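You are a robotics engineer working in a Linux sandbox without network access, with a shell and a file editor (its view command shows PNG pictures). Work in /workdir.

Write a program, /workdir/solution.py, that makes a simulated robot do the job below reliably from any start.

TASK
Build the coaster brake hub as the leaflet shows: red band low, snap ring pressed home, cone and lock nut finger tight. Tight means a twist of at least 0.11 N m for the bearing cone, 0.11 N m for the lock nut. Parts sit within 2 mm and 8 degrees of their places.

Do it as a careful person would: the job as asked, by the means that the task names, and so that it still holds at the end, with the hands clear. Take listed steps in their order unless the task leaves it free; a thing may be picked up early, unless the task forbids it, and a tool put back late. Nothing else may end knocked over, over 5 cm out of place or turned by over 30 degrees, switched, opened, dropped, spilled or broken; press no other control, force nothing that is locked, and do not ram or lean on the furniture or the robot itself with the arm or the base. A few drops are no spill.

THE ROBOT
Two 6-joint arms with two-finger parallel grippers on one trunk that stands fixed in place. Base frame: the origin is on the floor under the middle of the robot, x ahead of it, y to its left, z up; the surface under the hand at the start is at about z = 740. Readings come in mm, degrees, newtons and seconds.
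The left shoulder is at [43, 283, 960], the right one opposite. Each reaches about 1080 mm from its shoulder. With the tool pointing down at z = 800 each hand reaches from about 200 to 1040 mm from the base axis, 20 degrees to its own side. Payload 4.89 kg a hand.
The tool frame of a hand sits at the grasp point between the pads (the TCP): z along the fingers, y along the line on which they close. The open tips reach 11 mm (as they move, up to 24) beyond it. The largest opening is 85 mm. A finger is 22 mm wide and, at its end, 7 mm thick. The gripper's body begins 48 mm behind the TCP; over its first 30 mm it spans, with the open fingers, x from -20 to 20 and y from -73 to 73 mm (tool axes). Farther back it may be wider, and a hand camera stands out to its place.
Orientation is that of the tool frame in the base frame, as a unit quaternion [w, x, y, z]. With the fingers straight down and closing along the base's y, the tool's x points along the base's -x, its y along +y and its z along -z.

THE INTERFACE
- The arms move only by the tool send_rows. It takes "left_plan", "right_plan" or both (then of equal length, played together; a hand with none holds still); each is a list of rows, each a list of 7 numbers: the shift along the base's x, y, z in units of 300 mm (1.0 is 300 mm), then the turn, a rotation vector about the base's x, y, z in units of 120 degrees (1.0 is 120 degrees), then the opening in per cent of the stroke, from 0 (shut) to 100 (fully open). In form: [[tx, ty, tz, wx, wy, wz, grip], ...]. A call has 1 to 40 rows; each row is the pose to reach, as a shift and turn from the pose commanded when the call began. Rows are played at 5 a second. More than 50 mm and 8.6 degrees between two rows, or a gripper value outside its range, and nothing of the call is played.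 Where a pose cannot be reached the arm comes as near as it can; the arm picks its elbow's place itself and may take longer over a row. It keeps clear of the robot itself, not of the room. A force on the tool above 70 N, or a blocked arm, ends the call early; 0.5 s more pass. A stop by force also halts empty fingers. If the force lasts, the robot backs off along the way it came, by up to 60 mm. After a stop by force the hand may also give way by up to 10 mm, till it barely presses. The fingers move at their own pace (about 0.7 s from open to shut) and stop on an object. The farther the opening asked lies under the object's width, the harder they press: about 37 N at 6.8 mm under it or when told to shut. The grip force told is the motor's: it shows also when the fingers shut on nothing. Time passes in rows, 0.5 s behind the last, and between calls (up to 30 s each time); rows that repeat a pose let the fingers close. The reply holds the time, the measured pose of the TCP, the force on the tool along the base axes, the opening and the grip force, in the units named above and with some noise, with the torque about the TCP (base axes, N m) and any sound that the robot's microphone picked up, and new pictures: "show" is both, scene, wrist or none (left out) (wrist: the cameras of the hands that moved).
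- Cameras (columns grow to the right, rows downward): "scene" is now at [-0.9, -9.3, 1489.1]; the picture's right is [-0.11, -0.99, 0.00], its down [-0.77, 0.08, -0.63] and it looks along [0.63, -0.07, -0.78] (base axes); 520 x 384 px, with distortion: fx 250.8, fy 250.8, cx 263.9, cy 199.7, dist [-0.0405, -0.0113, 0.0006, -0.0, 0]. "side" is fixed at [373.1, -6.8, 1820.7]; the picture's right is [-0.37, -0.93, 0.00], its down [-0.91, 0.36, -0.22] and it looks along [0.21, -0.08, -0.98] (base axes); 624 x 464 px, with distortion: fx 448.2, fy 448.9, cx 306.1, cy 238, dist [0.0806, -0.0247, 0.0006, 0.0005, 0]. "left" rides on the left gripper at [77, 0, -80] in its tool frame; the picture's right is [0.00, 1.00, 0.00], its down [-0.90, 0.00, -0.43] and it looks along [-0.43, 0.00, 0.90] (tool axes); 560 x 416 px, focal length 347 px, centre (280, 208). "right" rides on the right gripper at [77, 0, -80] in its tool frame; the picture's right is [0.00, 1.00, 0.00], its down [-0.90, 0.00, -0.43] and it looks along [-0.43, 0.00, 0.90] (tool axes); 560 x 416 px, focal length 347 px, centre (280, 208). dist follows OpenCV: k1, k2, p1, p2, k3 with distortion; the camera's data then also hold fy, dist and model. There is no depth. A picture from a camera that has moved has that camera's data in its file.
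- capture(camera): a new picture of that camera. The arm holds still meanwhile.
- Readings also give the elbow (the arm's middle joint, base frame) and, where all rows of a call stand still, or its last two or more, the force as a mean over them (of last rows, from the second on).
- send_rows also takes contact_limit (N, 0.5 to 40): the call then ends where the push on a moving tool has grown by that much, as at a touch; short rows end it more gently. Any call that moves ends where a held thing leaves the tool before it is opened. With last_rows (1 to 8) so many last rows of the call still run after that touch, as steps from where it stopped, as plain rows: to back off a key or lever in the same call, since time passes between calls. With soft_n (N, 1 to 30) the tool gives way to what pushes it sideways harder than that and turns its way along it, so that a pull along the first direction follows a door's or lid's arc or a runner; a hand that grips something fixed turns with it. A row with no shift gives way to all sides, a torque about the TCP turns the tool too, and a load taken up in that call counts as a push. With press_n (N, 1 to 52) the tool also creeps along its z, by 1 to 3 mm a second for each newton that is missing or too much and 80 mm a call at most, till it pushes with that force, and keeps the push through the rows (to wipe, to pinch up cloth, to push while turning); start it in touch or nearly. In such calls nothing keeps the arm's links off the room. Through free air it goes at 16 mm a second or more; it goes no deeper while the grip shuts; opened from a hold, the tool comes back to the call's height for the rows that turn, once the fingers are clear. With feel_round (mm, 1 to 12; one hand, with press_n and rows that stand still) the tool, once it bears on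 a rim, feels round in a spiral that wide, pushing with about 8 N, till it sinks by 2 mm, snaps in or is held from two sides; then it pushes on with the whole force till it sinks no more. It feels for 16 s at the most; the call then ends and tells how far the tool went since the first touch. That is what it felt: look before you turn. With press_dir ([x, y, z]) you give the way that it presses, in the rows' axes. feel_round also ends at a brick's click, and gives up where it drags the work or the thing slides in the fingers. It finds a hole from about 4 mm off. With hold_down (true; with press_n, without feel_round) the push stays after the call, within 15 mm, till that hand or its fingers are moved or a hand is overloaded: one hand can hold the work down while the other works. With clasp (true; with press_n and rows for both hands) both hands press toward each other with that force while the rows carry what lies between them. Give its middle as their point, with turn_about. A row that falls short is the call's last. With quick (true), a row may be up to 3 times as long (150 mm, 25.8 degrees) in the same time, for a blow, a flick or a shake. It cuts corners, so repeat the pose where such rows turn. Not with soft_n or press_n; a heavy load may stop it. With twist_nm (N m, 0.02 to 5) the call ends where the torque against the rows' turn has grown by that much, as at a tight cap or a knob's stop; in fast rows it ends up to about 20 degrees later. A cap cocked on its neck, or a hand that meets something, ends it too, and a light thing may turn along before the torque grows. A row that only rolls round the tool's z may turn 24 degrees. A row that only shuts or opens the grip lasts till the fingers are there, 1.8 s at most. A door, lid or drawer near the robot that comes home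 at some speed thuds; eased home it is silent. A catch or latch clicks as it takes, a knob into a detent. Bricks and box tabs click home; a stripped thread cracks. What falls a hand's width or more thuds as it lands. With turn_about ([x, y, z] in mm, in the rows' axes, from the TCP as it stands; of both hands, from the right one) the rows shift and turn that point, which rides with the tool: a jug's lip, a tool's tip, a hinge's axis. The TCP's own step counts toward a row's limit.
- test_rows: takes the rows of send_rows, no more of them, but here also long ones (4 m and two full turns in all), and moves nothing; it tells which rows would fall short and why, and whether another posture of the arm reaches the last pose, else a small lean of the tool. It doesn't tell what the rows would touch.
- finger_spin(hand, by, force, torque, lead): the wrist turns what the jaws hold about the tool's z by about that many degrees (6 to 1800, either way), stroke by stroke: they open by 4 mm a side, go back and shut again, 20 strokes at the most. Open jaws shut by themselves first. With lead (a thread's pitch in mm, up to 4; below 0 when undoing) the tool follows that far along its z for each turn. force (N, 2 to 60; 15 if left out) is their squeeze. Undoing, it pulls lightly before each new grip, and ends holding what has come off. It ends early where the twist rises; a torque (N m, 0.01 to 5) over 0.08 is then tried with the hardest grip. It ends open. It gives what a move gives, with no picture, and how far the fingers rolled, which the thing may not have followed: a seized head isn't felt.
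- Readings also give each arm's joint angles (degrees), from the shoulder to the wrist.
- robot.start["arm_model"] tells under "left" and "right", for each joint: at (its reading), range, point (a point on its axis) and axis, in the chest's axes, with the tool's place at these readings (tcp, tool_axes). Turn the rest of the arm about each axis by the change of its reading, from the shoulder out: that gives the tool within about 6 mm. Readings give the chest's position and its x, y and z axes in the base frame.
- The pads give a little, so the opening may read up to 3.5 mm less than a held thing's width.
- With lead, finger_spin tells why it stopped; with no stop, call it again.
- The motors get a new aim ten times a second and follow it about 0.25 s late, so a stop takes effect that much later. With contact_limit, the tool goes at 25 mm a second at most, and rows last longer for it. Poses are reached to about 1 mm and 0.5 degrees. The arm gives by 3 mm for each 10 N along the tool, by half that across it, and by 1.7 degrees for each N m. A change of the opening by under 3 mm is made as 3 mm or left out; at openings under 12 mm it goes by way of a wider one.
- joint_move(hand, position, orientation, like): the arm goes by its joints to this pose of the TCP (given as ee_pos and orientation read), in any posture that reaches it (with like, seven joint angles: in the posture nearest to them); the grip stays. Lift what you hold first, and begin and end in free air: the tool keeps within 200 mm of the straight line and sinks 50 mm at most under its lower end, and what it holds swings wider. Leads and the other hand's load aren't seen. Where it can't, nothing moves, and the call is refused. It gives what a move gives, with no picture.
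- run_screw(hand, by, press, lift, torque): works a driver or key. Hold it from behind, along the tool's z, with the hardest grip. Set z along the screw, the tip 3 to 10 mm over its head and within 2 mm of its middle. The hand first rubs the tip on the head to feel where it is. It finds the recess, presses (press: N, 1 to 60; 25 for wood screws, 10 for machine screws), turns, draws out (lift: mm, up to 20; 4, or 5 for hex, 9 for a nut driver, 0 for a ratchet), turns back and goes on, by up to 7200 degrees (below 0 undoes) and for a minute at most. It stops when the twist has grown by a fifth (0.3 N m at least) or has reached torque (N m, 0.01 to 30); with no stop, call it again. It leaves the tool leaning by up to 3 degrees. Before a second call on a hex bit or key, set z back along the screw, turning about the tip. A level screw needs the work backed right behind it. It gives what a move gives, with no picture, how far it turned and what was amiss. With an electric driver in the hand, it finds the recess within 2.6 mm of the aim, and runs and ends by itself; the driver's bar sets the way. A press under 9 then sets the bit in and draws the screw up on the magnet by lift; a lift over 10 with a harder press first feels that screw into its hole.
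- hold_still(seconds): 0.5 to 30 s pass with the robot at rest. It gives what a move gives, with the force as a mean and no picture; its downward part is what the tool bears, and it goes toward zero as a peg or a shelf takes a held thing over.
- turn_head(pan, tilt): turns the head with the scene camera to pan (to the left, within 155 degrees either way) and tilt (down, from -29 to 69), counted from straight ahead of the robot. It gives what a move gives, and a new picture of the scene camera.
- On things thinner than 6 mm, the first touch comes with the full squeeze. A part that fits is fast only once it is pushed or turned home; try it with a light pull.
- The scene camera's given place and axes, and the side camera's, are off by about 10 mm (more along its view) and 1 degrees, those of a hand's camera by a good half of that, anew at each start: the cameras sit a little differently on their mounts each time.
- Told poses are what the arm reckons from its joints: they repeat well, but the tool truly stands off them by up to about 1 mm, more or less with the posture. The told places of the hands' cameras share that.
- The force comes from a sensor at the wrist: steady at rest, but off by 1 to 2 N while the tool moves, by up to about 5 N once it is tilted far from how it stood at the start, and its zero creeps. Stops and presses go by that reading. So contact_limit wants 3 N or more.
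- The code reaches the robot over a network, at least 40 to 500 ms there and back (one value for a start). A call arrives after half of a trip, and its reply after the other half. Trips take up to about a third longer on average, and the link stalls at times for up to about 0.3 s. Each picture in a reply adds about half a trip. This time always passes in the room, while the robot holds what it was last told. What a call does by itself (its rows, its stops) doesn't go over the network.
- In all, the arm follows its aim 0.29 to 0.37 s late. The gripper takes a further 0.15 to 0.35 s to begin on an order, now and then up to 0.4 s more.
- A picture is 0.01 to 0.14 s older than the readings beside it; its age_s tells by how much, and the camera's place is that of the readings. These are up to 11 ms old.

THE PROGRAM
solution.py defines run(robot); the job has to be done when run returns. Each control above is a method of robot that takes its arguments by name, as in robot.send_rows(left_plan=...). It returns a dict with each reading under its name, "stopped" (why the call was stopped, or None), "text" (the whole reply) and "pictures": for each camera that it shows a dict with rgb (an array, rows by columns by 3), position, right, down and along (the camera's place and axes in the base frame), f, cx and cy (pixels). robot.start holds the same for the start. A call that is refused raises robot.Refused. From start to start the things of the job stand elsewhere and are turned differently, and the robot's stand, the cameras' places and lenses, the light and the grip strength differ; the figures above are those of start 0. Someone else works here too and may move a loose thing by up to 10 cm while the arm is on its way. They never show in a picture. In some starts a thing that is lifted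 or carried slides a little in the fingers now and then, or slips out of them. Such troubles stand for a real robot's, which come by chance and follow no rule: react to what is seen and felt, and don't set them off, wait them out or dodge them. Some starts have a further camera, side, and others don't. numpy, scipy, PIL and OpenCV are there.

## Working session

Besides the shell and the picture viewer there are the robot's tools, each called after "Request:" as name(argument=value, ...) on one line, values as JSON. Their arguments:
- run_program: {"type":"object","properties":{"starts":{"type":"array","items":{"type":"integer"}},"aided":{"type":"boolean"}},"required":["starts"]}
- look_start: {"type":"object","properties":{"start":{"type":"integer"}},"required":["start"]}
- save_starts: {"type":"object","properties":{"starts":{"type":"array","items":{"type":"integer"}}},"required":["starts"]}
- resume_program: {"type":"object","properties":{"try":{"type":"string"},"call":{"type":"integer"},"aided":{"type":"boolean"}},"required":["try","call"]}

Start 0 reads:
time_s: 0.0
left_ee_pos: [645.0, 213.3, 1081.6]
left_orientation: [0.0, 0.0, 1.0, 0.0]
left_contact_force: [0.0, 0.0, 0.0]
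left_moment: [0.0, 0.0, 0.0]
left_width: 85.2
left_grip_force: 0.1
left_joint angles: [7.0, 15.9, 0.0, 80.7, 96.6, 90.0, 7.0]
left_elbow: [175.0, 399.0, 1369.2]
right_ee_pos: [492.8, -267.7, 1145.8]
right_orientation: [0.0, 0.0, 1.0, 0.0]
right_contact_force: [0.0, 0.0, 0.0]
right_moment: [0.0, 0.0, 0.0]
right_width: 85.2
right_grip_force: 0.1
right_joint angles: [2.4, -7.2, 0.0, 96.3, 89.1, 90.0, 2.4]
right_elbow: [6.8, -415.1, 1382.1]
chest position: [0.1, 0.1, 960.0]
chest axes: [[1.0, 0.0, 0.0], [0.0, 1.0, 0.0], [0.0, 0.0, 1.0]]
head pan, tilt: [-6.2, 51.0]
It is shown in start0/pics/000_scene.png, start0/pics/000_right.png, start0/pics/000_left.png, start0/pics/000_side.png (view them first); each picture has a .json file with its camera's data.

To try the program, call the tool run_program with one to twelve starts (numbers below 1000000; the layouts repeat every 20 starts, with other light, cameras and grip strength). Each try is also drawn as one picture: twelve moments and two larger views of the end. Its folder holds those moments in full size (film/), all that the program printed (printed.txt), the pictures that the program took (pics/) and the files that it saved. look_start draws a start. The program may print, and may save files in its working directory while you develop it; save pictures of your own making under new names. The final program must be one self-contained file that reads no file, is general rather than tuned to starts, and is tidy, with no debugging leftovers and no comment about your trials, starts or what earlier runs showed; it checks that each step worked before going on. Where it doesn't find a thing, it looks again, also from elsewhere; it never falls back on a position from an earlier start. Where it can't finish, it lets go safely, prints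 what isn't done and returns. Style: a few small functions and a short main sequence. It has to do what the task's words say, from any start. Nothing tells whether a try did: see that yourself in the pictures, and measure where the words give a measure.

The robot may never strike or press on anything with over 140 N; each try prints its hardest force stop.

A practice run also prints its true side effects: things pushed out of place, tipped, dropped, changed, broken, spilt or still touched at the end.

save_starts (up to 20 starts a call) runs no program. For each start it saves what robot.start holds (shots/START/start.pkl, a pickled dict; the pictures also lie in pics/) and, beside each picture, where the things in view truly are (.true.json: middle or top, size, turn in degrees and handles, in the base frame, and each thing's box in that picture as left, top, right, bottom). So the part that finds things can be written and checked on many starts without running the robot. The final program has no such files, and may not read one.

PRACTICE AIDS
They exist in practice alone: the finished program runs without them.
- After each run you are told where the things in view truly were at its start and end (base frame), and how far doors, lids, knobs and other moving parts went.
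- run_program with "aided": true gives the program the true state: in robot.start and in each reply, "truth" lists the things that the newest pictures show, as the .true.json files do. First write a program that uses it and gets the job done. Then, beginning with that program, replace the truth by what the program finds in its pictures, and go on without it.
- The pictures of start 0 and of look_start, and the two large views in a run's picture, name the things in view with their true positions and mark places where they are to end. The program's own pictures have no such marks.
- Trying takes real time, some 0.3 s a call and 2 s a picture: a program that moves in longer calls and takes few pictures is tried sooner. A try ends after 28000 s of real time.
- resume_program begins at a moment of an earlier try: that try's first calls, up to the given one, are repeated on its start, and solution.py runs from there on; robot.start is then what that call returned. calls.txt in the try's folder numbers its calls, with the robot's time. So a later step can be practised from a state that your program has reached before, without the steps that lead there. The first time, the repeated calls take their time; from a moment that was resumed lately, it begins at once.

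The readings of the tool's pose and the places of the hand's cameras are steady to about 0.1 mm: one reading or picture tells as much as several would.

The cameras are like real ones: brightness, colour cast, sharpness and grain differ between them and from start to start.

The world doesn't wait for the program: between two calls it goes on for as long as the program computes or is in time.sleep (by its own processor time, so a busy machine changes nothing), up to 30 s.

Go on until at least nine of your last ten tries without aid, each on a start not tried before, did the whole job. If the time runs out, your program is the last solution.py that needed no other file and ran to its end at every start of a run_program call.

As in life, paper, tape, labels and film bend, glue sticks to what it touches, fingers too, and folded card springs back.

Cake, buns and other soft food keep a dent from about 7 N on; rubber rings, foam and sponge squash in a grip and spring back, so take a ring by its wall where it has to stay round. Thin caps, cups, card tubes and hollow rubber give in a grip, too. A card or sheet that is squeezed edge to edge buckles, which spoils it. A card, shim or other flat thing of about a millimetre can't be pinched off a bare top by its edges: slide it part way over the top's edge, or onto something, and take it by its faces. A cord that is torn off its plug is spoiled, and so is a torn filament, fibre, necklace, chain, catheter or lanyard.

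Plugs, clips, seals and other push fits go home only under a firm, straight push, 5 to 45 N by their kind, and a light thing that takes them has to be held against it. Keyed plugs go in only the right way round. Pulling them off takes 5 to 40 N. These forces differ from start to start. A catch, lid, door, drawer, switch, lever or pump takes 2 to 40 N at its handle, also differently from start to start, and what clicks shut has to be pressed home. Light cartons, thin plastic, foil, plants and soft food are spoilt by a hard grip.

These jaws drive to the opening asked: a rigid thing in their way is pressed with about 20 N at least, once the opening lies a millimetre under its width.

```bash
cd /workdir; ls -laR . | head -50; cat start0/pics/*.json; nproc; free -g; python3 -V; pip list 2>/dev/null
```

```text
.:
total 16
drwxr-xr-x  4 agent agent 4096 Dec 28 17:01 .
drwxr-xr-x 22 root  root  4096 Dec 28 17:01 ..
drwxr-xr-x  2 agent agent 4096 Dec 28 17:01 pics
drwxr-xr-x  3 agent agent 4096 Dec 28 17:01 start0

./pics:
total 8
drwxr-xr-x 2 agent agent 4096 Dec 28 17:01 .
drwxr-xr-x 4 agent agent 4096 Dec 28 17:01 ..

./start0:
total 12
drwxr-xr-x 3 agent agent 4096 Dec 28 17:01 .
drwxr-xr-x 4 agent agent 4096 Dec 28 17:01 ..
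drwxr-xr-x 2 agent agent 4096 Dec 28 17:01 pics

./start0/pics:
total 1332
drwxr-xr-x 2 agent agent   4096 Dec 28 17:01 .
drwxr-xr-x 3 agent agent   4096 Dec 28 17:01 ..
-rw-r--r-- 1 agent agent    192 Jan  1  1970 000_left.json
-rw-r--r-- 1 agent agent 304354 Jan  1  1970 000_left.png
-rw-r--r-- 1 agent agent    194 Jan  1  1970 000_right.json
-rw-r--r-- 1 agent agent 355874 Jan  1  1970 000_right.png
-rw-r--r-- 1 agent agent    270 Jan  1  1970 000_scene.json
-rw-r--r-- 1 agent agent 285672 Jan  1  1970 000_scene.png
-rw-r--r-- 1 agent agent    273 Jan  1  1970 000_side.json
-rw-r--r-- 1 agent agent 386282 Jan  1  1970 000_side.png
{"position": [568.1, 212.5, 1161.8], "right": [-0.0003, 1.0, -0.001], "down": [0.9024, 0.0006, 0.431], "along": [0.431, -0.0007, -0.9024], "f": 347.1, "cx": 280.0, "cy": 208.0, "age_s": 0.023}{"position": [415.8, -268.3, 1225.2], "right": [-0.0001, 1.0, -0.0014], "down": [0.9023, 0.0007, 0.431], "along": [0.431, -0.0012, -0.9023], "f": 347.1, "cx": 280.0, "cy": 208.0, "age_s": 0.034}{"position": [-0.9, -9.3, 1489.1], "right": [-0.1082, -0.9941, 0.0], "down": [-0.7724, 0.084, -0.6295], "along": [0.6258, -0.0681, -0.777], "f": 250.8, "cx": 263.9, "cy": 199.7, "fy": 250.8, "dist": [-0.0405, -0.0113, 0.0006, -0.0, 0], "model": "radial", "age_s": 0.022}{"position": [373.1, -6.8, 1820.7], "right": [-0.368, -0.9298, 0.0], "down": [-0.9068, 0.3589, -0.2212], "along": [0.2057, -0.0814, -0.9752], "f": 448.2, "cx": 306.1, "cy": 238.0, "fy": 448.9, "dist": [0.0806, -0.0247, 0.0006, 0.0005, 0], "model": "radial", "age_s": 0.044}2
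               total        used        free      shared  buff/cache   available
Mem:               3           0           3           0           0           3
Swap:              0           0           0
Python 3.13.15
```

View /workdir/start0/pics/000_scene.png

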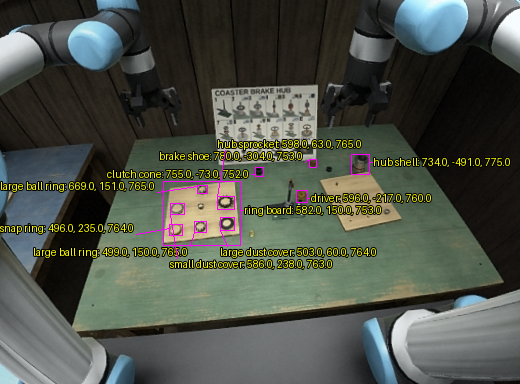

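View /workdir/start0/pics/000_right.png

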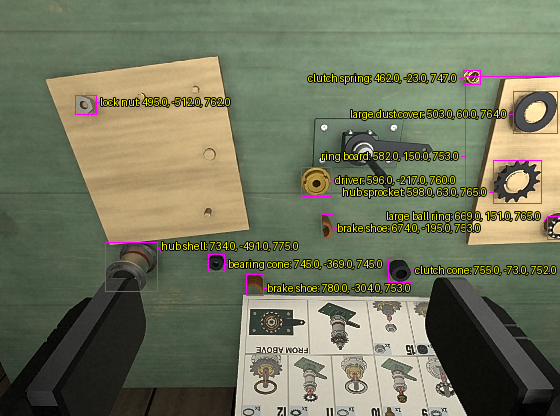

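View /workdir/start0/pics/000_left.png

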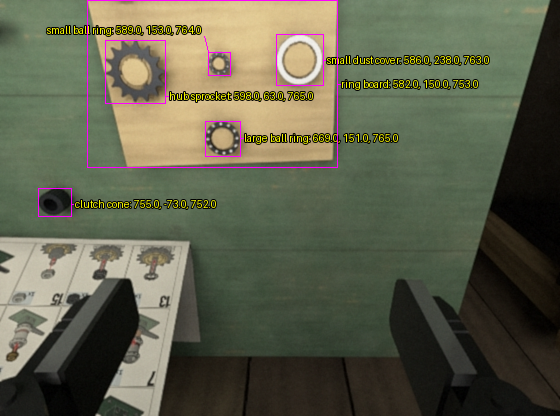

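View /workdir/start0/pics/000_side.png

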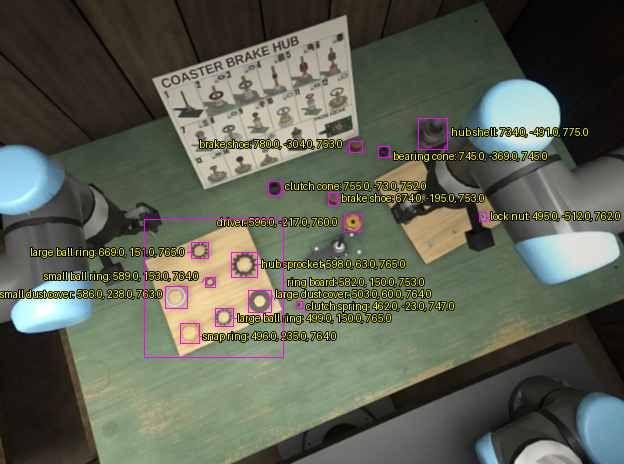

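Request:
save_starts(starts=[0,1,2,3,4,5,6,7,8,9,10,11,12,13,14,15,16,17,18,19])

```text
shots/0: start.pkl, pics/000_scene.true.json, pics/000_right.true.json, pics/000_left.true.json, pics/000_side.true.json
shots/1: start.pkl, pics/000_scene.true.json, pics/000_right.true.json, pics/000_left.true.json, pics/000_side.true.json
shots/2: start.pkl, pics/000_scene.true.json, pics/000_right.true.json, pics/000_left.true.json, pics/000_side.true.json
shots/3: start.pkl, pics/000_scene.true.json, pics/000_right.true.json, pics/000_left.true.json, pics/000_side.true.json
shots/4: start.pkl, pics/000_scene.true.json, pics/000_right.true.json, pics/000_left.true.json, pics/000_side.true.json
shots/5: start.pkl, pics/000_scene.true.json, pics/000_right.true.json, pics/000_left.true.json, pics/000_side.true.json
shots/6: start.pkl, pics/000_scene.true.json, pics/000_right.true.json, pics/000_left.true.json, pics/000_side.true.json
shots/7: start.pkl, pics/000_scene.true.json, pics/000_right.true.json, pics/000_left.true.json, pics/000_side.true.json
shots/8: start.pkl, pics/000_scene.true.json, pics/000_right.true.json, pics/000_left.true.json, pics/000_side.true.json
shots/9: start.pkl, pics/000_scene.true.json, pics/000_right.true.json, pics/000_left.true.json, pics/000_side.true.json
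shots/10: start.pkl, pics/000_scene.true.json, pics/000_right.true.json, pics/000_left.true.json, pics/000_side.true.json
shots/11: start.pkl, pics/000_scene.true.json, pics/000_right.true.json, pics/000_left.true.json, pics/000_side.true.json
shots/12: start.pkl, pics/000_scene.true.json, pics/000_right.true.json, pics/000_left.true.json, pics/000_side.true.json
shots/13: start.pkl, pics/000_scene.true.json, pics/000_right.true.json, pics/000_left.true.json, pics/000_side.true.json
shots/14: start.pkl, pics/000_scene.true.json, pics/000_right.true.json, pics/000_left.true.json, pics/000_side.true.json
shots/15: start.pkl, pics/000_scene.true.json, pics/000_right.true.json, pics/000_left.true.json, pics/000_side.true.json
shots/16: start.pkl, pics/000_scene.true.json, pics/000_right.true.json, pics/000_left.true.json, pics/000_side.true.json
shots/17: start.pkl, pics/000_scene.true.json, pics/000_right.true.json, pics/000_left.true.json, pics/000_side.true.json
shots/18: start.pkl, pics/000_scene.true.json, pics/000_right.true.json, pics/000_left.true.json, pics/000_side.true.json
shots/19: start.pkl, pics/000_scene.true.json, pics/000_right.true.json, pics/000_left.true.json, pics/000_side.true.json
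```

Request:
look_start(start=1)

```text
time_s: 0.0
left_ee_pos: [625.3, 310.7, 1103.8]
left_orientation: [0.0, -0.001, 1.0, 0.0]
left_contact_force: [0.0, 0.0, 0.0]
left_moment: [0.0, 0.0, 0.0]
left_width: 85.2
left_grip_force: 0.1
left_joint angles: [-2.5, 9.4, 0.0, 85.5, 94.9, 90.0, -2.4]
left_elbow: [130.0, 416.0, 1379.0]
right_ee_pos: [620.2, -275.2, 1086.3]
right_orientation: [0.0, 0.0, 1.0, 0.0]
right_contact_force: [0.0, 0.0, 0.0]
right_moment: [0.0, 0.0, 0.0]
right_width: 85.2
right_grip_force: 0.1
right_joint angles: [1.1, 10.0, 0.0, 87.3, 97.4, 90.0, 1.1]
right_elbow: [134.1, -412.0, 1377.9]
chest position: [0.0, -0.1, 960.1]
chest axes: [[1.0, -0.0004, 0.0], [0.0004, 1.0, 0.0], [0.0, 0.0, 1.0]]
head pan, tilt: [-4.9, 49.8]
pictures: runs/002_start1/pics/000_scene.png, runs/002_start1/pics/000_right.png, runs/002_start1/pics/000_left.png, runs/002_start1/pics/000_side.png
```

View /workdir/runs/002_start1/pics/000_scene.png

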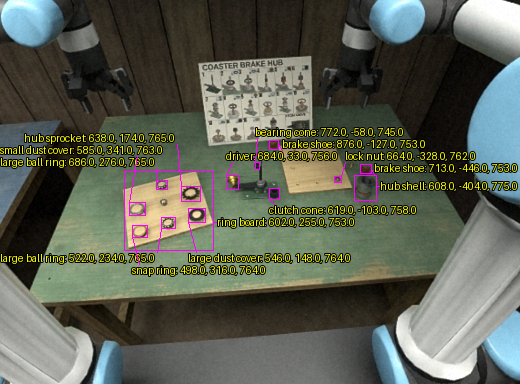

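```bash
cd /workdir; python3 -c "
import json,glob,pickle
for s in range(20):
    T={}
    for f in glob.glob(f'shots/{s}/pics/*.true.json'):
        for t in json.load(open(f))['things']:
            T[(t['name'],tuple(t['centre']))]=t
    d=pickle.load(open(f'shots/{s}/start.pkl','rb'))
    print('START',s,d['left_ee_pos'],d['right_ee_pos'],d['chest position'],d['head pan, tilt'],{k:(v['rgb'].shape,v['f']) for k,v in d['pictures'].items()})
    for k in sorted(T):
        t=T[k]
        if s<2 or t['name'] not in ('large dust cover','large ball ring','small dust cover','hub sprocket','small ball ring','snap ring') : print('   ',t['name'],[int(x) for x in t['centre']],[int(x) for x in t['size']],int(t['yaw']),t['tilt'],[int(x) for x in t['foot_top_z']],{a:b for a,b in t.items() if a not in('name','centre','size','yaw','tilt','foot_top_z','box')} or '')
"
```

```text
START 0 [645.0, 213.3, 1081.6] [492.8, -267.7, 1145.8] [0.1, 0.1, 960.0] [-6.2, 51.0] {'scene': ((384, 520, 3), 250.8), 'right': ((416, 560, 3), 347.1), 'left': ((416, 560, 3), 347.1), 'side': ((464, 624, 3), 448.2)}
    bearing cone [745, -369, 745] [25, 25, 11] -168 0 [740, 751] 
    brake shoe [674, -195, 753] [32, 13, 26] 10 0 [740, 766] 
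    brake shoe [780, -304, 753] [32, 13, 26] 52 0 [740, 766] 
    clutch cone [755, -73, 752] [31, 31, 24] -117 0 [740, 764] 
    clutch spring [462, -23, 747] [16, 16, 14] 69 0 [740, 754] 
    driver [596, -217, 760] [41, 41, 40] -105 0 [740, 780] 
    hub shell [734, -491, 775] [58, 58, 70] -154 0 [740, 809] 
    hub sprocket [598, 63, 765] [62, 61, 3] -88 0 [764, 767] 
    large ball ring [499, 150, 765] [40, 40, 6] -88 0 [762, 768] 
    large ball ring [669, 151, 765] [40, 40, 6] -88 0 [762, 768] 
    large dust cover [503, 60, 764] [52, 52, 4] -88 0 [762, 766] 
    lock nut [495, -512, 762] [19, 22, 8] -83 0 [758, 766] 
    ring board [582, 150, 753] [255, 245, 27] -88 0 [740, 767] 
    small ball ring [589, 153, 764] [23, 23, 5] -88 0 [762, 767] 
    small dust cover [586, 238, 763] [49, 49, 3] -88 0 [762, 765] 
    snap ring [496, 235, 764] [42, 42, 4] -88 0 [762, 765] 
START 1 [625.3, 310.7, 1103.8] [620.2, -275.2, 1086.3] [0.0, -0.1, 960.1] [-4.9, 49.8] {'scene': ((384, 520, 3), 296.0), 'right': ((416, 560, 3), 347.1), 'left': ((416, 560, 3), 347.1), 'side': ((464, 624, 3), 521.7)}
    bearing cone [772, -58, 745] [25, 25, 11] -69 0 [740, 751] 
    brake shoe [713, -446, 753] [32, 13, 26] 63 0 [740, 766] 
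    brake shoe [876, -127, 753] [32, 13, 26] 98 0 [740, 766] 
    clutch cone [619, -103, 758] [31, 31, 24] 143 0 [746, 770] 
    clutch spring [744, -403, 747] [16, 16, 14] -145 0 [740, 754] 
    driver [684, 33, 756] [41, 41, 40] 95 66 [725, 786] 
    hub shell [608, -404, 775] [58, 58, 70] -106 0 [740, 809] 
    hub sprocket [638, 174, 765] [62, 61, 3] -74 0 [764, 767] 
    large ball ring [522, 234, 765] [40, 40, 6] -74 0 [762, 768] 
    large ball ring [686, 276, 765] [40, 40, 6] -74 0 [762, 768] 
    large dust cover [546, 148, 764] [52, 52, 4] -74 0 [762, 766] 
    lock nut [664, -328, 762] [19, 22, 8] -88 0 [758, 766] 
    ring board [602, 255, 753] [255, 245, 27] -74 0 [740, 767] 
    small ball ring [608, 259, 764] [23, 23, 5] -74 0 [762, 767] 
    small dust cover [585, 341, 763] [49, 49, 3] -74 0 [762, 765] 
    snap ring [498, 316, 764] [42, 42, 4] -74 0 [762, 765] 
START 2 [629.2, 411.6, 1104.4] [548.8, -114.1, 1086.5] [-0.1, -0.0, 959.9] [1.4, 46.2] {'scene': ((384, 520, 3), 280.9), 'right': ((416, 560, 3), 347.1), 'left': ((416, 560, 3), 347.1), 'side': ((464, 624, 3), 487.2)}
    bearing cone [851, -239, 757] [25, 25, 11] -146 0 [752, 763] 
    brake shoe [631, -355, 753] [32, 13, 26] 34 0 [740, 766] 
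    brake shoe [665, -238, 753] [32, 13, 26] -39 0 [740, 766] 
    clutch cone [610, -12, 752] [31, 31, 24] -93 0 [740, 764] 
    clutch spring [853, -370, 748] [16, 16, 14] 177 90 [738, 757] 
    driver [847, 61, 760] [41, 41, 40] -126 0 [740, 780] 
    hub shell [756, 21, 778] [58, 58, 70] -125 9 [737, 819] 
    lock nut [717, -314, 762] [19, 22, 8] -91 0 [758, 766] 
    ring board [697, 264, 753] [255, 245, 27] -74 0 [740, 767] 
START 3 [533.2, 172.7, 1114.5] [633.3, -255.4, 1070.9] [-0.0, -0.0, 960.2] [-5.7, 52.0] {'scene': ((384, 520, 3), 303.8), 'right': ((416, 560, 3), 347.1), 'left': ((416, 560, 3), 347.1), 'side': ((464, 624, 3), 601.8)}
    bearing cone [452, -284, 745] [25, 25, 11] -15 0 [740, 751] 
    brake shoe [511, -462, 753] [32, 13, 26] 164 0 [740, 766] 
    brake shoe [678, -336, 765] [32, 13, 26] 91 0 [752, 778] 
    clutch cone [453, -372, 752] [31, 31, 24] 4 0 [740, 764] 
    clutch spring [711, -42, 747] [16, 16, 14] 33 0 [740, 754] 
    driver [548, -214, 772] [41, 41, 40] -28 0 [752, 792] 
    hub parts board [644, -309, 754] [220, 245, 28] -85 0 [740, 768] 
    hub shell [646, -77, 775] [58, 58, 70] -49 0 [740, 809] 
    lock nut [563, -382, 762] [19, 22, 8] -85 0 [758, 766] 
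START 4 [554.3, 296.2, 1131.0] [622.7, -199.8, 1079.7] [-0.0, 0.0, 960.1] [-2.1, 50.4] {'scene': ((384, 520, 3), 300.6), 'right': ((416, 560, 3), 347.1), 'left': ((416, 560, 3), 347.1), 'side': ((464, 624, 3), 600.1)}
    bearing cone [580, -437, 745] [25, 25, 11] 93 0 [740, 751] 
    brake shoe [441, -204, 753] [32, 13, 26] -85 0 [740, 766] 
    brake shoe [650, -166, 765] [32, 13, 26] 69 0 [752, 778] 
    clutch cone [610, -46, 755] [31, 31, 24] -95 90 [733, 777] 
    clutch spring [611, -343, 748] [16, 16, 14] 0 90 [738, 757] 
    driver [451, -85, 760] [41, 41, 40] 74 0 [740, 780] 
    hub parts board [590, -212, 754] [220, 245, 28] -89 0 [740, 768] 
    hub shell [738, -188, 776] [58, 58, 70] -35 4 [739, 814] 
    lock nut [504, -278, 762] [19, 22, 8] -89 0 [758, 766] 
START 5 [679.3, 364.5, 1081.9] [549.6, -109.7, 1087.2] [0.1, -0.1, 960.0] [0.3, 53.8] {'scene': ((384, 520, 3), 268.3), 'right': ((416, 560, 3), 347.1), 'left': ((416, 560, 3), 347.1), 'side': ((464, 624, 3), 562.0)}
    bearing cone [331, -207, 745] [25, 25, 11] 41 0 [740, 751] 
    brake shoe [510, -225, 765] [32, 13, 26] 111 0 [752, 778] 
    brake shoe [579, -187, 765] [32, 13, 26] 149 0 [752, 778] 
    clutch cone [778, -273, 752] [31, 31, 24] 30 0 [740, 764] 
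    clutch spring [470, -129, 747] [16, 16, 14] 146 0 [740, 754] 
    driver [677, -375, 760] [41, 41, 40] 143 0 [740, 780] 
    hub shell [625, -86, 775] [58, 58, 70] -85 0 [740, 809] 
    lock nut [525, -290, 762] [19, 22, 8] -90 0 [758, 766] 
    ring board [638, 283, 753] [255, 245, 27] -73 0 [740, 767] 
START 6 [592.4, 455.9, 1060.4] [555.1, -77.4, 1069.4] [0.1, -0.1, 960.1] [9.5, 48.4] {'scene': ((384, 520, 3), 259.1), 'right': ((416, 560, 3), 347.1), 'left': ((416, 560, 3), 347.1), 'side': ((464, 624, 3), 612.9)}
    bearing cone [818, 24, 745] [25, 25, 11] 7 0 [740, 751] 
    brake shoe [699, 52, 747] [32, 13, 26] -95 90 [738, 755] 
    brake shoe [727, -343, 747] [32, 13, 26] -6 90 [740, 753] 
    clutch cone [809, -91, 755] [31, 31, 24] -147 21 [736, 774] 
    clutch spring [852, -305, 747] [16, 16, 14] -75 0 [740, 754] 
    driver [780, 78, 760] [41, 41, 40] -176 0 [740, 780] 
    hub shell [830, -239, 780] [58, 58, 70] 33 16 [735, 824] 
    lock nut [591, -278, 762] [19, 22, 8] -90 0 [758, 766] 
    ring board [621, 332, 753] [255, 245, 27] -119 0 [740, 767] 
START 7 [596.9, 149.4, 1063.7] [525.1, -322.8, 1140.0] [-0.1, -0.1, 959.9] [-15.7, 52.7] {'scene': ((384, 520, 3), 283.7), 'right': ((416, 560, 3), 347.1), 'left': ((416, 560, 3), 347.1), 'side': ((464, 624, 3), 492.9)}
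    bearing cone [584, -157, 751] [25, 25, 11] 35 0 [746, 757] 
    brake shoe [594, -438, 765] [32, 13, 26] -73 0 [752, 778] 
    brake shoe [644, -392, 765] [32, 13, 26] -112 0 [752, 778] 
    clutch cone [763, -62, 752] [31, 31, 24] 12 0 [740, 764] 
    clutch spring [766, -259, 747] [16, 16, 14] 23 0 [740, 754] 
    driver [601, -517, 760] [41, 41, 40] -98 0 [740, 780] 
    hub shell [438, -377, 775] [58, 58, 70] 16 0 [740, 809] 
    lock nut [555, -419, 762] [19, 22, 8] -87 0 [758, 766] 
    ring board [537, 61, 753] [255, 245, 27] -82 0 [740, 767] 
START 8 [525.0, 195.7, 1101.0] [519.8, -209.0, 1107.2] [0.1, 0.0, 960.0] [-2.3, 50.9] {'scene': ((384, 520, 3), 267.4), 'right': ((416, 560, 3), 347.1), 'left': ((416, 560, 3), 347.1), 'side': ((464, 624, 3), 455.7)}
    bearing cone [810, -117, 745] [25, 25, 11] 96 0 [740, 751] 
    brake shoe [553, -311, 765] [32, 13, 26] 58 0 [752, 778] 
    brake shoe [713, -252, 747] [32, 13, 26] -64 90 [738, 755] 
    clutch cone [778, -49, 752] [31, 31, 24] 168 0 [740, 764] 
    clutch spring [667, -224, 759] [16, 16, 14] -168 0 [752, 766] 
    driver [539, -33, 760] [41, 41, 40] -36 0 [740, 780] 
    hub shell [691, -61, 775] [58, 58, 70] -10 0 [740, 809] 
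    lock nut [551, -428, 762] [19, 22, 8] -64 0 [758, 766] 
    ring board [551, 189, 753] [255, 245, 27] -73 0 [740, 767] 
START 9 [626.9, 489.1, 1090.3] [535.6, -164.6, 1115.2] [0.1, -0.1, 960.1] [0.2, 47.0] {'scene': ((384, 520, 3), 279.8), 'right': ((416, 560, 3), 347.1), 'left': ((416, 560, 3), 347.1), 'side': ((464, 624, 3), 511.1)}
    bearing cone [558, -198, 745] [25, 25, 11] 55 0 [740, 751] 
    brake shoe [566, -107, 753] [32, 13, 26] -122 0 [740, 766] 
    brake shoe [831, 89, 753] [32, 13, 26] 161 0 [740, 766] 
    clutch cone [847, -20, 752] [31, 31, 24] 2 0 [740, 764] 
    clutch spring [582, 36, 747] [16, 16, 14] -152 0 [740, 754] 
    driver [887, -176, 772] [41, 41, 40] 80 0 [752, 792] 
    hub shell [696, -376, 769] [58, 58, 70] 178 90 [735, 802] 
    lock nut [667, -235, 762] [19, 22, 8] -99 0 [758, 766] 
    ring board [715, 262, 753] [255, 245, 27] -92 0 [740, 767] 
START 10 [548.9, 461.4, 1063.2] [473.3, -32.1, 1135.4] [0.1, 0.0, 960.0] [9.8, 53.4] {'scene': ((384, 520, 3), 298.3), 'right': ((416, 560, 3), 347.1), 'left': ((416, 560, 3), 347.1), 'side': ((464, 624, 3), 541.6)}
    bearing cone [550, -197, 757] [25, 25, 11] -18 0 [752, 763] 
    brake shoe [489, -102, 747] [32, 13, 26] -7 90 [738, 755] 
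    brake shoe [549, -43, 753] [32, 13, 26] 139 0 [740, 766] 
    clutch cone [749, 32, 752] [31, 31, 24] 68 0 [740, 764] 
    clutch spring [517, 53, 747] [16, 16, 14] 31 0 [740, 754] 
    driver [689, -306, 760] [41, 41, 40] 110 0 [740, 780] 
    hub shell [656, 25, 778] [58, 58, 70] 47 9 [737, 819] 
    lock nut [496, -315, 762] [19, 22, 8] -71 0 [758, 766] 
    ring board [649, 342, 753] [255, 245, 27] -66 0 [740, 767] 
START 11 [571.0, 194.2, 1064.2] [613.9, -251.1, 1107.9] [-0.0, 0.0, 959.9] [-13.2, 50.9] {'scene': ((384, 520, 3), 294.6), 'right': ((416, 560, 3), 347.1), 'left': ((416, 560, 3), 347.1), 'side': ((464, 624, 3), 498.7)}
    bearing cone [570, -352, 757] [25, 25, 11] 9 0 [752, 763] 
    brake shoe [485, -441, 753] [32, 13, 26] -3 0 [740, 766] 
    brake shoe [485, -114, 753] [32, 13, 26] 95 0 [740, 766] 
    clutch cone [537, -161, 752] [31, 31, 24] -16 0 [740, 764] 
    clutch spring [571, -486, 759] [16, 16, 14] -80 0 [752, 766] 
    driver [752, -219, 760] [41, 41, 40] -171 0 [740, 780] 
    hub shell [784, -142, 775] [58, 58, 70] 146 0 [740, 809] 
    lock nut [535, -455, 762] [19, 22, 8] -110 0 [758, 766] 
    ring board [584, 125, 753] [255, 245, 27] -63 0 [740, 767] 
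START 12 [514.9, 221.2, 1128.8] [523.6, -200.0, 1103.2] [0.1, 0.0, 960.1] [-1.9, 49.1] {'scene': ((384, 520, 3), 292.7), 'right': ((416, 560, 3), 347.1), 'left': ((416, 560, 3), 347.1), 'side': ((464, 624, 3), 576.5)}
    bearing cone [597, -239, 757] [25, 25, 11] -56 0 [752, 763] 
    brake shoe [503, -173, 753] [32, 13, 26] -149 0 [740, 766] 
    brake shoe [589, -148, 753] [32, 13, 26] 157 0 [740, 766] 
    clutch cone [501, -127, 752] [31, 31, 24] 164 0 [740, 764] 
    clutch spring [523, -84, 747] [16, 16, 14] 65 0 [740, 754] 
    driver [717, -10, 760] [41, 41, 40] 157 0 [740, 780] 
    hub parts board [662, -275, 754] [220, 245, 28] -90 0 [740, 768] 
    hub shell [706, -238, 787] [58, 58, 70] 78 0 [752, 821] 
    lock nut [575, -340, 762] [19, 22, 8] -90 0 [758, 766] 
START 13 [515.3, 221.3, 1129.3] [523.4, -199.6, 1066.0] [0.0, 0.2, 960.0] [-0.7, 52.6] {'scene': ((384, 520, 3), 269.3), 'right': ((416, 560, 3), 347.1), 'left': ((416, 560, 3), 347.1), 'side': ((464, 624, 3), 597.9)}
    bearing cone [779, -328, 745] [25, 25, 11] 172 180 [740, 751] 
    brake shoe [478, -361, 747] [32, 13, 26] -78 90 [740, 753] 
    brake shoe [536, -104, 759] [32, 13, 26] -10 0 [746, 772] 
    clutch cone [748, -127, 752] [31, 31, 24] -164 0 [740, 764] 
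    clutch spring [432, 95, 747] [16, 16, 14] 43 0 [740, 754] 
    driver [440, -233, 760] [41, 41, 40] -60 0 [740, 780] 
    hub parts board [625, -319, 754] [220, 245, 28] -88 0 [740, 768] 
    hub shell [636, -347, 787] [58, 58, 70] -38 0 [752, 821] 
    lock nut [540, -387, 762] [19, 22, 8] -88 0 [758, 766] 
START 14 [522.7, 288.4, 1116.8] [542.2, -140.4, 1110.5] [-0.1, -0.0, 960.0] [0.5, 47.0] {'scene': ((384, 520, 3), 271.3), 'right': ((416, 560, 3), 347.1), 'left': ((416, 560, 3), 347.1), 'side': ((464, 624, 3), 624.8)}
    bearing cone [779, -239, 757] [25, 25, 11] -92 0 [752, 763] 
    brake shoe [578, -263, 765] [32, 13, 26] -102 0 [752, 778] 
    brake shoe [589, -135, 753] [32, 13, 26] -24 0 [740, 766] 
    clutch cone [886, -168, 752] [31, 31, 24] 102 0 [740, 764] 
    clutch spring [815, -3, 747] [16, 16, 14] 79 0 [740, 754] 
    driver [816, -103, 760] [41, 41, 40] 118 0 [740, 780] 
    hub shell [733, -439, 787] [58, 58, 70] -114 0 [752, 821] 
    lock nut [571, -382, 762] [19, 22, 8] -97 0 [758, 766] 
    ring board [651, 255, 753] [255, 245, 27] -117 0 [740, 767] 
START 15 [691.4, 341.0, 1052.9] [530.3, -180.8, 1111.3] [0.1, 0.1, 960.1] [-1.1, 45.2] {'scene': ((384, 520, 3), 261.3), 'right': ((416, 560, 3), 347.1), 'left': ((416, 560, 3), 347.1), 'side': ((464, 624, 3), 469.9)}
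    bearing cone [879, 46, 745] [25, 25, 11] -129 0 [740, 751] 
    brake shoe [659, -173, 765] [32, 13, 26] -137 0 [752, 778] 
    brake shoe [939, 57, 753] [32, 13, 26] 55 0 [740, 766] 
    clutch cone [605, -249, 752] [31, 31, 24] 122 0 [740, 764] 
    clutch spring [656, -382, 747] [16, 16, 14] 35 0 [740, 754] 
    driver [906, -88, 760] [41, 41, 40] -15 0 [740, 780] 
    hub shell [731, -372, 775] [58, 58, 70] -160 0 [740, 809] 
    lock nut [675, -290, 762] [19, 22, 8] -90 0 [758, 766] 
    ring board [651, 221, 753] [255, 245, 27] -80 0 [740, 767] 
START 16 [494.9, 419.4, 1075.7] [474.0, -5.2, 1113.9] [0.0, -0.0, 960.0] [9.4, 49.8] {'scene': ((384, 520, 3), 293.9), 'right': ((416, 560, 3), 347.1), 'left': ((416, 560, 3), 347.1), 'side': ((464, 624, 3), 535.9)}
    bearing cone [491, -173, 745] [25, 25, 11] 180 0 [740, 751] 
    brake shoe [518, 95, 753] [32, 13, 26] -61 0 [740, 766] 
    brake shoe [825, -133, 747] [32, 13, 26] -77 90 [738, 755] 
    clutch cone [610, 0, 758] [31, 31, 24] -152 0 [746, 770] 
    clutch spring [830, -275, 747] [16, 16, 14] 9 0 [740, 754] 
    driver [633, -259, 772] [41, 41, 40] -147 0 [752, 792] 
    hub shell [786, 25, 775] [58, 58, 70] 61 0 [740, 809] 
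    lock nut [574, -243, 762] [19, 22, 8] -96 0 [758, 766] 
    ring board [550, 344, 753] [255, 245, 27] -104 0 [740, 767] 
START 17 [557.2, 362.4, 1109.0] [534.7, -168.6, 1135.1] [-0.1, -0.1, 959.9] [-4.9, 45.6] {'scene': ((384, 520, 3), 279.0), 'right': ((416, 560, 3), 347.1), 'left': ((416, 560, 3), 347.1), 'side': ((464, 624, 3), 454.5)}
    bearing cone [556, -191, 745] [25, 25, 11] 166 0 [740, 751] 
    brake shoe [641, -465, 753] [32, 13, 26] 95 0 [740, 766] 
    brake shoe [683, -8, 753] [32, 13, 26] -93 0 [740, 766] 
    clutch cone [638, -99, 752] [31, 31, 24] -86 0 [740, 764] 
    clutch spring [722, -192, 747] [16, 16, 14] 102 0 [740, 754] 
    driver [737, -459, 760] [41, 41, 40] 56 0 [740, 780] 
    hub shell [911, -264, 776] [58, 58, 70] -8 4 [739, 813] 
    lock nut [675, -390, 762] [19, 22, 8] -90 0 [758, 766] 
    ring board [725, 192, 753] [255, 245, 27] -103 0 [740, 767] 
START 18 [643.9, 319.6, 1078.3] [523.4, -201.7, 1085.5] [-0.1, 0.0, 959.9] [-1.5, 49.2] {'scene': ((384, 520, 3), 257.0), 'right': ((416, 560, 3), 347.1), 'left': ((416, 560, 3), 347.1), 'side': ((464, 624, 3), 432.6)}
    bearing cone [676, -27, 751] [25, 25, 11] 2 0 [746, 757] 
    brake shoe [668, -221, 765] [32, 13, 26] 133 0 [752, 778] 
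    brake shoe [809, -365, 765] [32, 13, 26] 56 0 [752, 778] 
    clutch cone [774, -22, 752] [31, 31, 24] 57 0 [740, 764] 
    clutch spring [840, -262, 759] [16, 16, 14] -131 0 [752, 766] 
    driver [824, -95, 760] [41, 41, 40] 156 0 [740, 780] 
    hub shell [539, -187, 775] [58, 58, 70] -8 0 [740, 809] 
    lock nut [662, -316, 762] [19, 22, 8] -95 0 [758, 766] 
    ring board [601, 171, 753] [255, 245, 27] -106 0 [740, 767] 
START 19 [527.3, 188.5, 1099.9] [525.8, -302.7, 1062.9] [-0.0, 0.3, 959.7] [-6.1, 52.5] {'scene': ((384, 520, 3), 287.4), 'right': ((416, 560, 3), 347.1), 'left': ((416, 560, 3), 347.1), 'side': ((464, 624, 3), 494.2)}
    bearing cone [727, -182, 745] [25, 25, 11] 100 0 [740, 751] 
    brake shoe [541, -415, 765] [32, 13, 26] -88 0 [752, 778] 
    brake shoe [549, -163, 747] [32, 13, 26] 179 90 [738, 755] 
    clutch cone [698, -56, 752] [31, 31, 24] 148 0 [740, 764] 
    clutch spring [801, -9, 747] [16, 16, 14] 136 0 [740, 754] 
    driver [829, -85, 760] [41, 41, 40] -21 0 [740, 780] 
    hub parts board [568, -359, 754] [220, 245, 28] -75 0 [740, 768] 
    hub shell [339, -322, 769] [58, 58, 70] -78 90 [735, 802] 
    lock nut [500, -444, 762] [19, 22, 8] -75 0 [758, 766] 
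```

```bash
cd /workdir; mkdir -p v; cat > mont.py <<'E'
import sys,cv2,numpy as np
def mont(files,out,cols=3,scale=1.0,crop=None,label=True):
    ims=[]
    for f in files:
        im=cv2.imread(f) if isinstance(f,str) else f
        if crop: im=im[crop[1]:crop[3],crop[0]:crop[2]]
        im=cv2.resize(im,None,fx=scale,fy=scale,interpolation=cv2.INTER_CUBIC if scale>1 else cv2.INTER_AREA)
        if label and isinstance(f,str): cv2.putText(im,'/'.join(f.split('/')[-3:]).replace('pics/','').replace('.png',''),(3,14),0,0.45,(0,255,255),1)
        ims.append(im)
    h=max(i.shape[0] for i in ims);w=max(i.shape[1] for i in ims)
    rows=(len(ims)+cols-1)//cols
    M=np.zeros((rows*h,cols*w,3),np.uint8)
    for k,i in enumerate(ims):
        M[k//cols*h:k//cols*h+i.shape[0],k%cols*w:k%cols*w+i.shape[1]]=i
    cv2.imwrite(out,M)
if __name__=='__main__':
    import argparse
    p=argparse.ArgumentParser();p.add_argument('files',nargs='+');p.add_argument('-o',default='v/m.png');p.add_argument('-c',type=int,default=3);p.add_argument('-s',type=float,default=1);p.add_argument('--crop',type=int,nargs=4)
    a=p.parse_args();mont(a.files,a.o,a.c,a.s,a.crop)
E
python3 mont.py shots/{1,2,3,6,9,13}/pics/000_right.png -o v/m.png -c 3
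```

```text
(no output)
```

View /workdir/v/m.png

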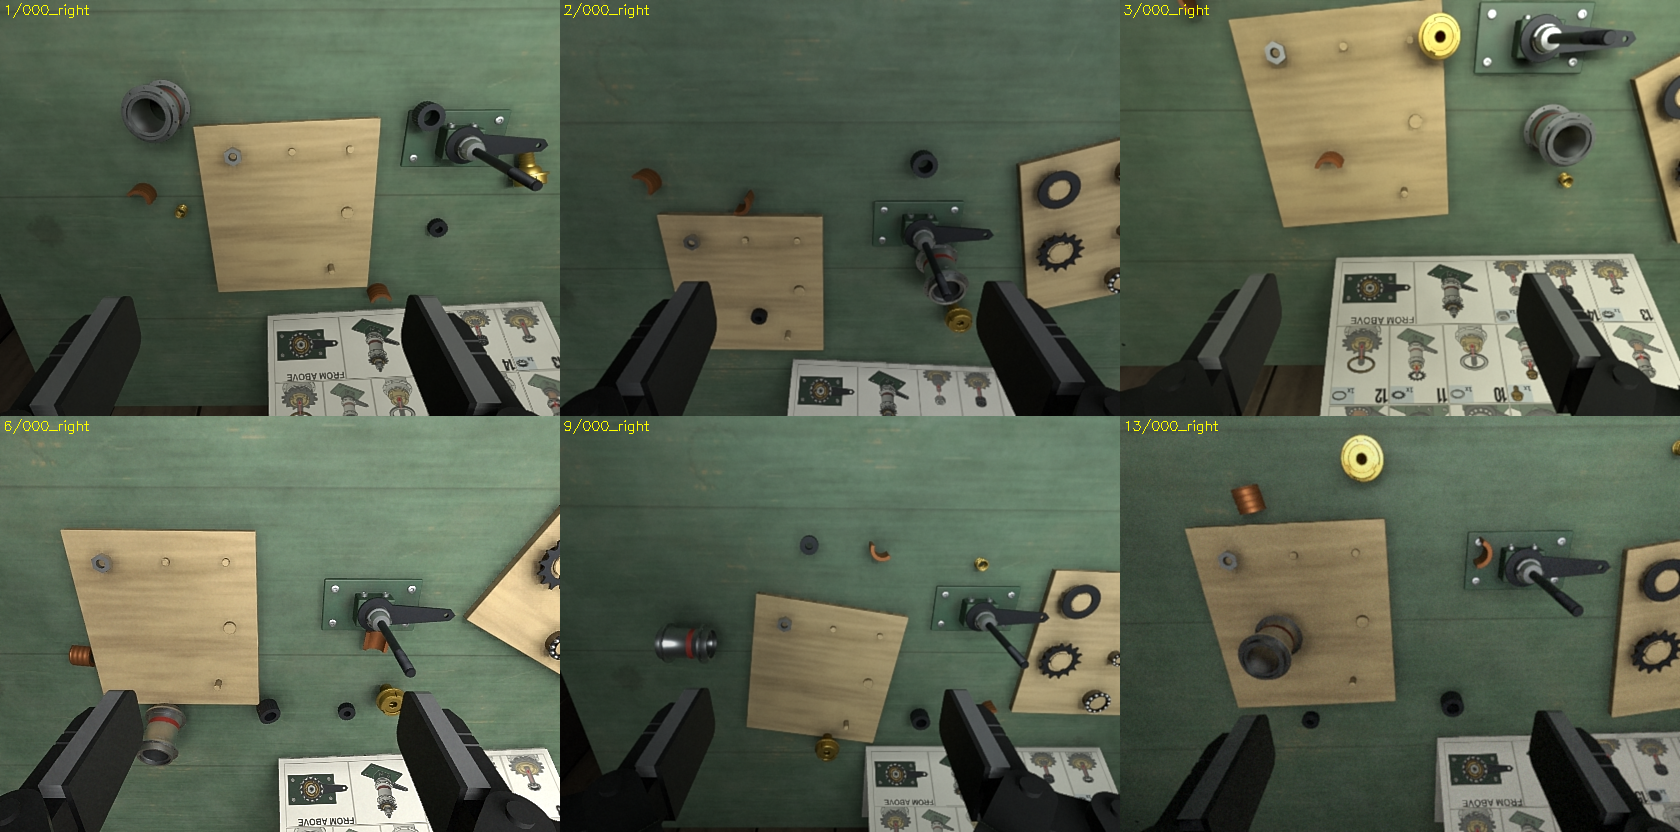

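```bash
cd /workdir; cat > lib0.py <<'E'
import numpy as np, cv2, pickle
from scipy.spatial.transform import Rotation as Rot
DOWN = np.array([[-1.,0,0],[0,1,0],[0,0,-1]])
CAM_AT = np.array([77.,0,-80])
def rot(axis, deg):
    a=np.array(axis,float); return Rot.from_rotvec(a/np.linalg.norm(a)*np.radians(deg)).as_matrix()
def quat_mat(q): return Rot.from_quat([q[1],q[2],q[3],q[0]]).as_matrix()
def down(yaw=0,pitch=0):
    return rot([0,0,1],yaw)@rot([0,1,0],-pitch)@DOWN
class Arm:
    def __init__(s,robot,side):
        s.robot,s.side=robot,side; s.take(robot.start); s.p,s.R=s.mp.copy(),s.mR.copy(); s.grip=100.
    def take(s,r):
        s.r=r; s.mp=np.array(r[s.side+'_ee_pos'],float); s.mR=quat_mat(r[s.side+'_orientation'])
        s.force=np.array(r[s.side+'_contact_force']); s.width=r[s.side+'_width']; s.joints=r[s.side+'_joint angles']; s.moment=np.array(r[s.side+'_moment'])
    def go(s,p=None,R=None,width=None,step=45.,astep=8.,hold=0,**kw):
        p=s.p if p is None else np.array(p,float); R=s.R if R is None else R
        if width is not None: s.grip=float(np.clip(width/85*100,0,100))
        d=p-s.p; w=Rot.from_matrix(R@s.R.T).as_rotvec(degrees=True)
        n=max(1,int(np.ceil(max(np.linalg.norm(d)/step,np.linalg.norm(w)/astep))))
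        rows=[[*(d*k/n/300),*(w*k/n/120),s.grip] for k in list(range(1,n+1))+[n]*hold]
        rows=[[float(x) for x in r] for r in rows]
        r=s.robot.send_rows(**{s.side+'_plan':rows},**kw); s.take(r)
        if r['stopped']: print('STOP',r['stopped']); s.p,s.R=s.mp.copy(),s.mR.copy()
        else: s.p,s.R=p,R
        return r
    def look(s,target,dist,yaw=0,pitch=0,name=None):
        R=down(yaw,pitch); along=R@np.array([-0.431,0,0.9024])
        s.go(np.array(target)-along*dist-R@CAM_AT,R,hold=2)
        return s.snap(name)
    def snap(s,name=None):
        r=s.robot.capture(camera=s.side); pic=r['pictures'][s.side]
        if name:
            pic=dict(pic); pic['tcp']=s.mp; pic['R']=s.mR; pic['truth']=r.get('truth')
            pickle.dump(pic,open(name+'.pkl','wb'))
        return pic
E
cat lib0.py > solution.py; cat >> solution.py <<'E'
def run(robot):
    import os
    print(os.getcwd(), os.listdir('.'))
    a=Arm(robot,'right'); b=Arm(robot,'left')
    b.go([450,450,1100])
    n=np.array([-0.9,0,0.43])
    a.go([600,-200,1100],down(0,35))
    for h in (0.8,0.5,0.2):
        for y in (-260,-125,10):
            t=np.array([820+h*297*0.4,y,740+h*297*0.9])
            R=down(0,35 if h>0.3 else 20); along=R@np.array([-0.431,0,0.9024])
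            a.look(t+np.array([8,0,18]),200,0,35 if h>0.3 else 20)
            print(a.mp,a.p)
    print(a.r['text'])
E
```

```text
(no output)
```

Request:
run_program(starts=[0], aided=true)

```text
start 0: the program ran to its end; ended at 27 s after 20 calls; force stops 0; side effects: none; picture: runs/003_start0/film.png
truly, at the start (base frame, mm): large dust cover middle [503.0, 60.0, 764.0], turned -88.0 degrees; large ball ring middle [499.0, 150.0, 765.0], turned -88.0 degrees; clutch spring middle [462.0, -23.0, 747.0], turned 69.0 degrees; brake shoe middle [674.0, -195.0, 753.0], turned 10.0 degrees; brake shoe middle [780.0, -304.0, 753.0], turned 52.0 degrees; clutch cone middle [755.0, -73.0, 752.0], turned -117.0 degrees; hub shell middle [734.0, -491.0, 775.0], turned -154.0 degrees; large ball ring middle [669.0, 151.0, 765.0], turned -88.0 degrees; driver middle [596.0, -217.0, 760.0], turned -105.0 degrees; small dust cover middle [586.0, 238.0, 763.0], turned -88.0 degrees; hub sprocket middle [598.0, 63.0, 765.0], turned -88.0 degrees; small ball ring middle [589.0, 153.0, 764.0], turned -88.0 degrees; snap ring middle [496.0, 235.0, 764.0], turned -88.0 degrees; bearing cone middle [745.0, -369.0, 745.0], turned -168.0 degrees; lock nut middle [495.0, -512.0, 762.0], turned -83.0 degrees; ring board middle [582.0, 150.0, 753.0], turned -88.0 degrees
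truly, at the end (base frame, mm): large dust cover middle [503.0, 60.0, 764.0], turned -88.0 degrees; large ball ring middle [499.0, 150.0, 765.0], turned -88.0 degrees; clutch spring middle [462.0, -23.0, 747.0], turned 69.0 degrees; brake shoe middle [674.0, -195.0, 753.0], turned 10.0 degrees; brake shoe middle [780.0, -304.0, 753.0], turned 52.0 degrees; clutch cone middle [755.0, -73.0, 752.0], turned -117.0 degrees; hub shell middle [734.0, -491.0, 775.0], turned -154.0 degrees; large ball ring middle [669.0, 151.0, 765.0], turned -88.0 degrees; driver middle [596.0, -217.0, 760.0], turned -105.0 degrees; small dust cover middle [586.0, 238.0, 763.0], turned -88.0 degrees; hub sprocket middle [598.0, 63.0, 765.0], turned -88.0 degrees; small ball ring middle [589.0, 153.0, 764.0], turned -88.0 degrees; snap ring middle [496.0, 235.0, 764.0], turned -88.0 degrees; bearing cone middle [745.0, -369.0, 745.0], turned -168.0 degrees; lock nut middle [495.0, -512.0, 762.0], turned -83.0 degrees; leaflet middle [912.0, -120.0, 873.0], turned -91.0 degrees
/workdir/runs/003_start0 ['.link', 'solution.py', 'printed.txt', 'pics']
[ 857.6 -260.2 1048.2] [ 857.87084087 -260.         1048.8714942 ]
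[ 857.7 -124.8 1048.5] [ 857.87084087 -125.         1048.8714942 ]
[ 857.8   10.3 1048.8] [ 857.87084087   10.         1048.8714942 ]
[ 822.2 -260.3  968.6] [ 822.23084087 -260.          968.6814942 ]
[ 822.4 -125.   968.6] [ 822.23084087 -125.          968.6814942 ]
[822.    9.6 968.6] [822.23084087  10.         968.6814942 ]
[ 808.7 -260.3  902.6] [ 808.74864389 -260.          902.73372922]
[ 808.8 -125.   902.9] [ 808.74864389 -125.          902.73372922]
[808.3  10.1 902.4] [808.74864389  10.         902.73372922]
time_s: 26.6
left_ee_pos: [449.9, 449.9, 1099.9]
left_orientation: [0.0, 0.0, 1.0, 0.0]
left_contact_force: [0.2, -0.7, 0.2]
left_mean force: [0.16, -0.4, 0.22]
left_moment: [0.1, 0.03, 0.01]
left_width: 85.2
left_grip_force: 0.1
left_joint angles: [-24.4, -17.0, 0.0, 110.5, 93.6, 90.0, -24.4]
left_elbow: [-50.0, 362.1, 1366.9]
right_ee_pos: [808.3, 10.1, 902.4]
right_orientation: [0.174, -0.001, 0.985, -0.002]
right_contact_force: [1.0, -0.9, -0.2]
right_mean force: [0.88, -0.23, -0.23]
right_moment: [0.16, 0.12, 0.11]
right_width: 85.2
right_grip_force: 0.0
right_joint angles: [23.2, 49.0, 0.0, 62.1, 129.4, 97.8, 21.8]
right_elbow: [351.9, -286.8, 1239.0]
right joints allow a turn about the tool's z of: [150.0, -190.0]
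chest position: [0.1, 0.1, 960.0]
chest axes: [[1.0, 0.0001, 0.0], [-0.0001, 1.0, 0.0], [0.0, 0.0, 1.0]]
head pan, tilt: [-6.2, 51.0]
```

```bash
cd /workdir; ls runs/003_start0 runs/003_start0/pics; cat runs/003_start0/calls.txt | head; python3 -c "
import cv2,glob
from mont import mont
fs=sorted(glob.glob('runs/003_start0/pics/*right.png'))[-9:]
ims=[cv2.imread(f)[::-1,::-1].copy() for f in fs]
mont([ims[i] for i in (2,1,0,5,4,3,8,7,6)],'v/m.png',3)
"
```

```text
runs/003_start0:
calls.txt
film
film.png
pics
printed.txt
solution.py

runs/003_start0/pics:
000_left.json
000_left.png
000_right.json
000_right.png
000_scene.json
000_scene.png
000_side.json
000_side.png
005_right.json
005_right.png
007_right.json
007_right.png
009_right.json
009_right.png
012_right.json
012_right.png
014_right.json
014_right.png
016_right.json
016_right.png
019_right.json
019_right.png
021_right.json
021_right.png
023_right.json
023_right.png
1 2.2 s send_rows
2 4.2 s send_rows
3 6.7 s send_rows
4 6.9 s capture
5 9.0 s send_rows
6 9.2 s capture
7 11.3 s send_rows
8 11.5 s capture
9 14.4 s send_rows
10 14.6 s capture
```

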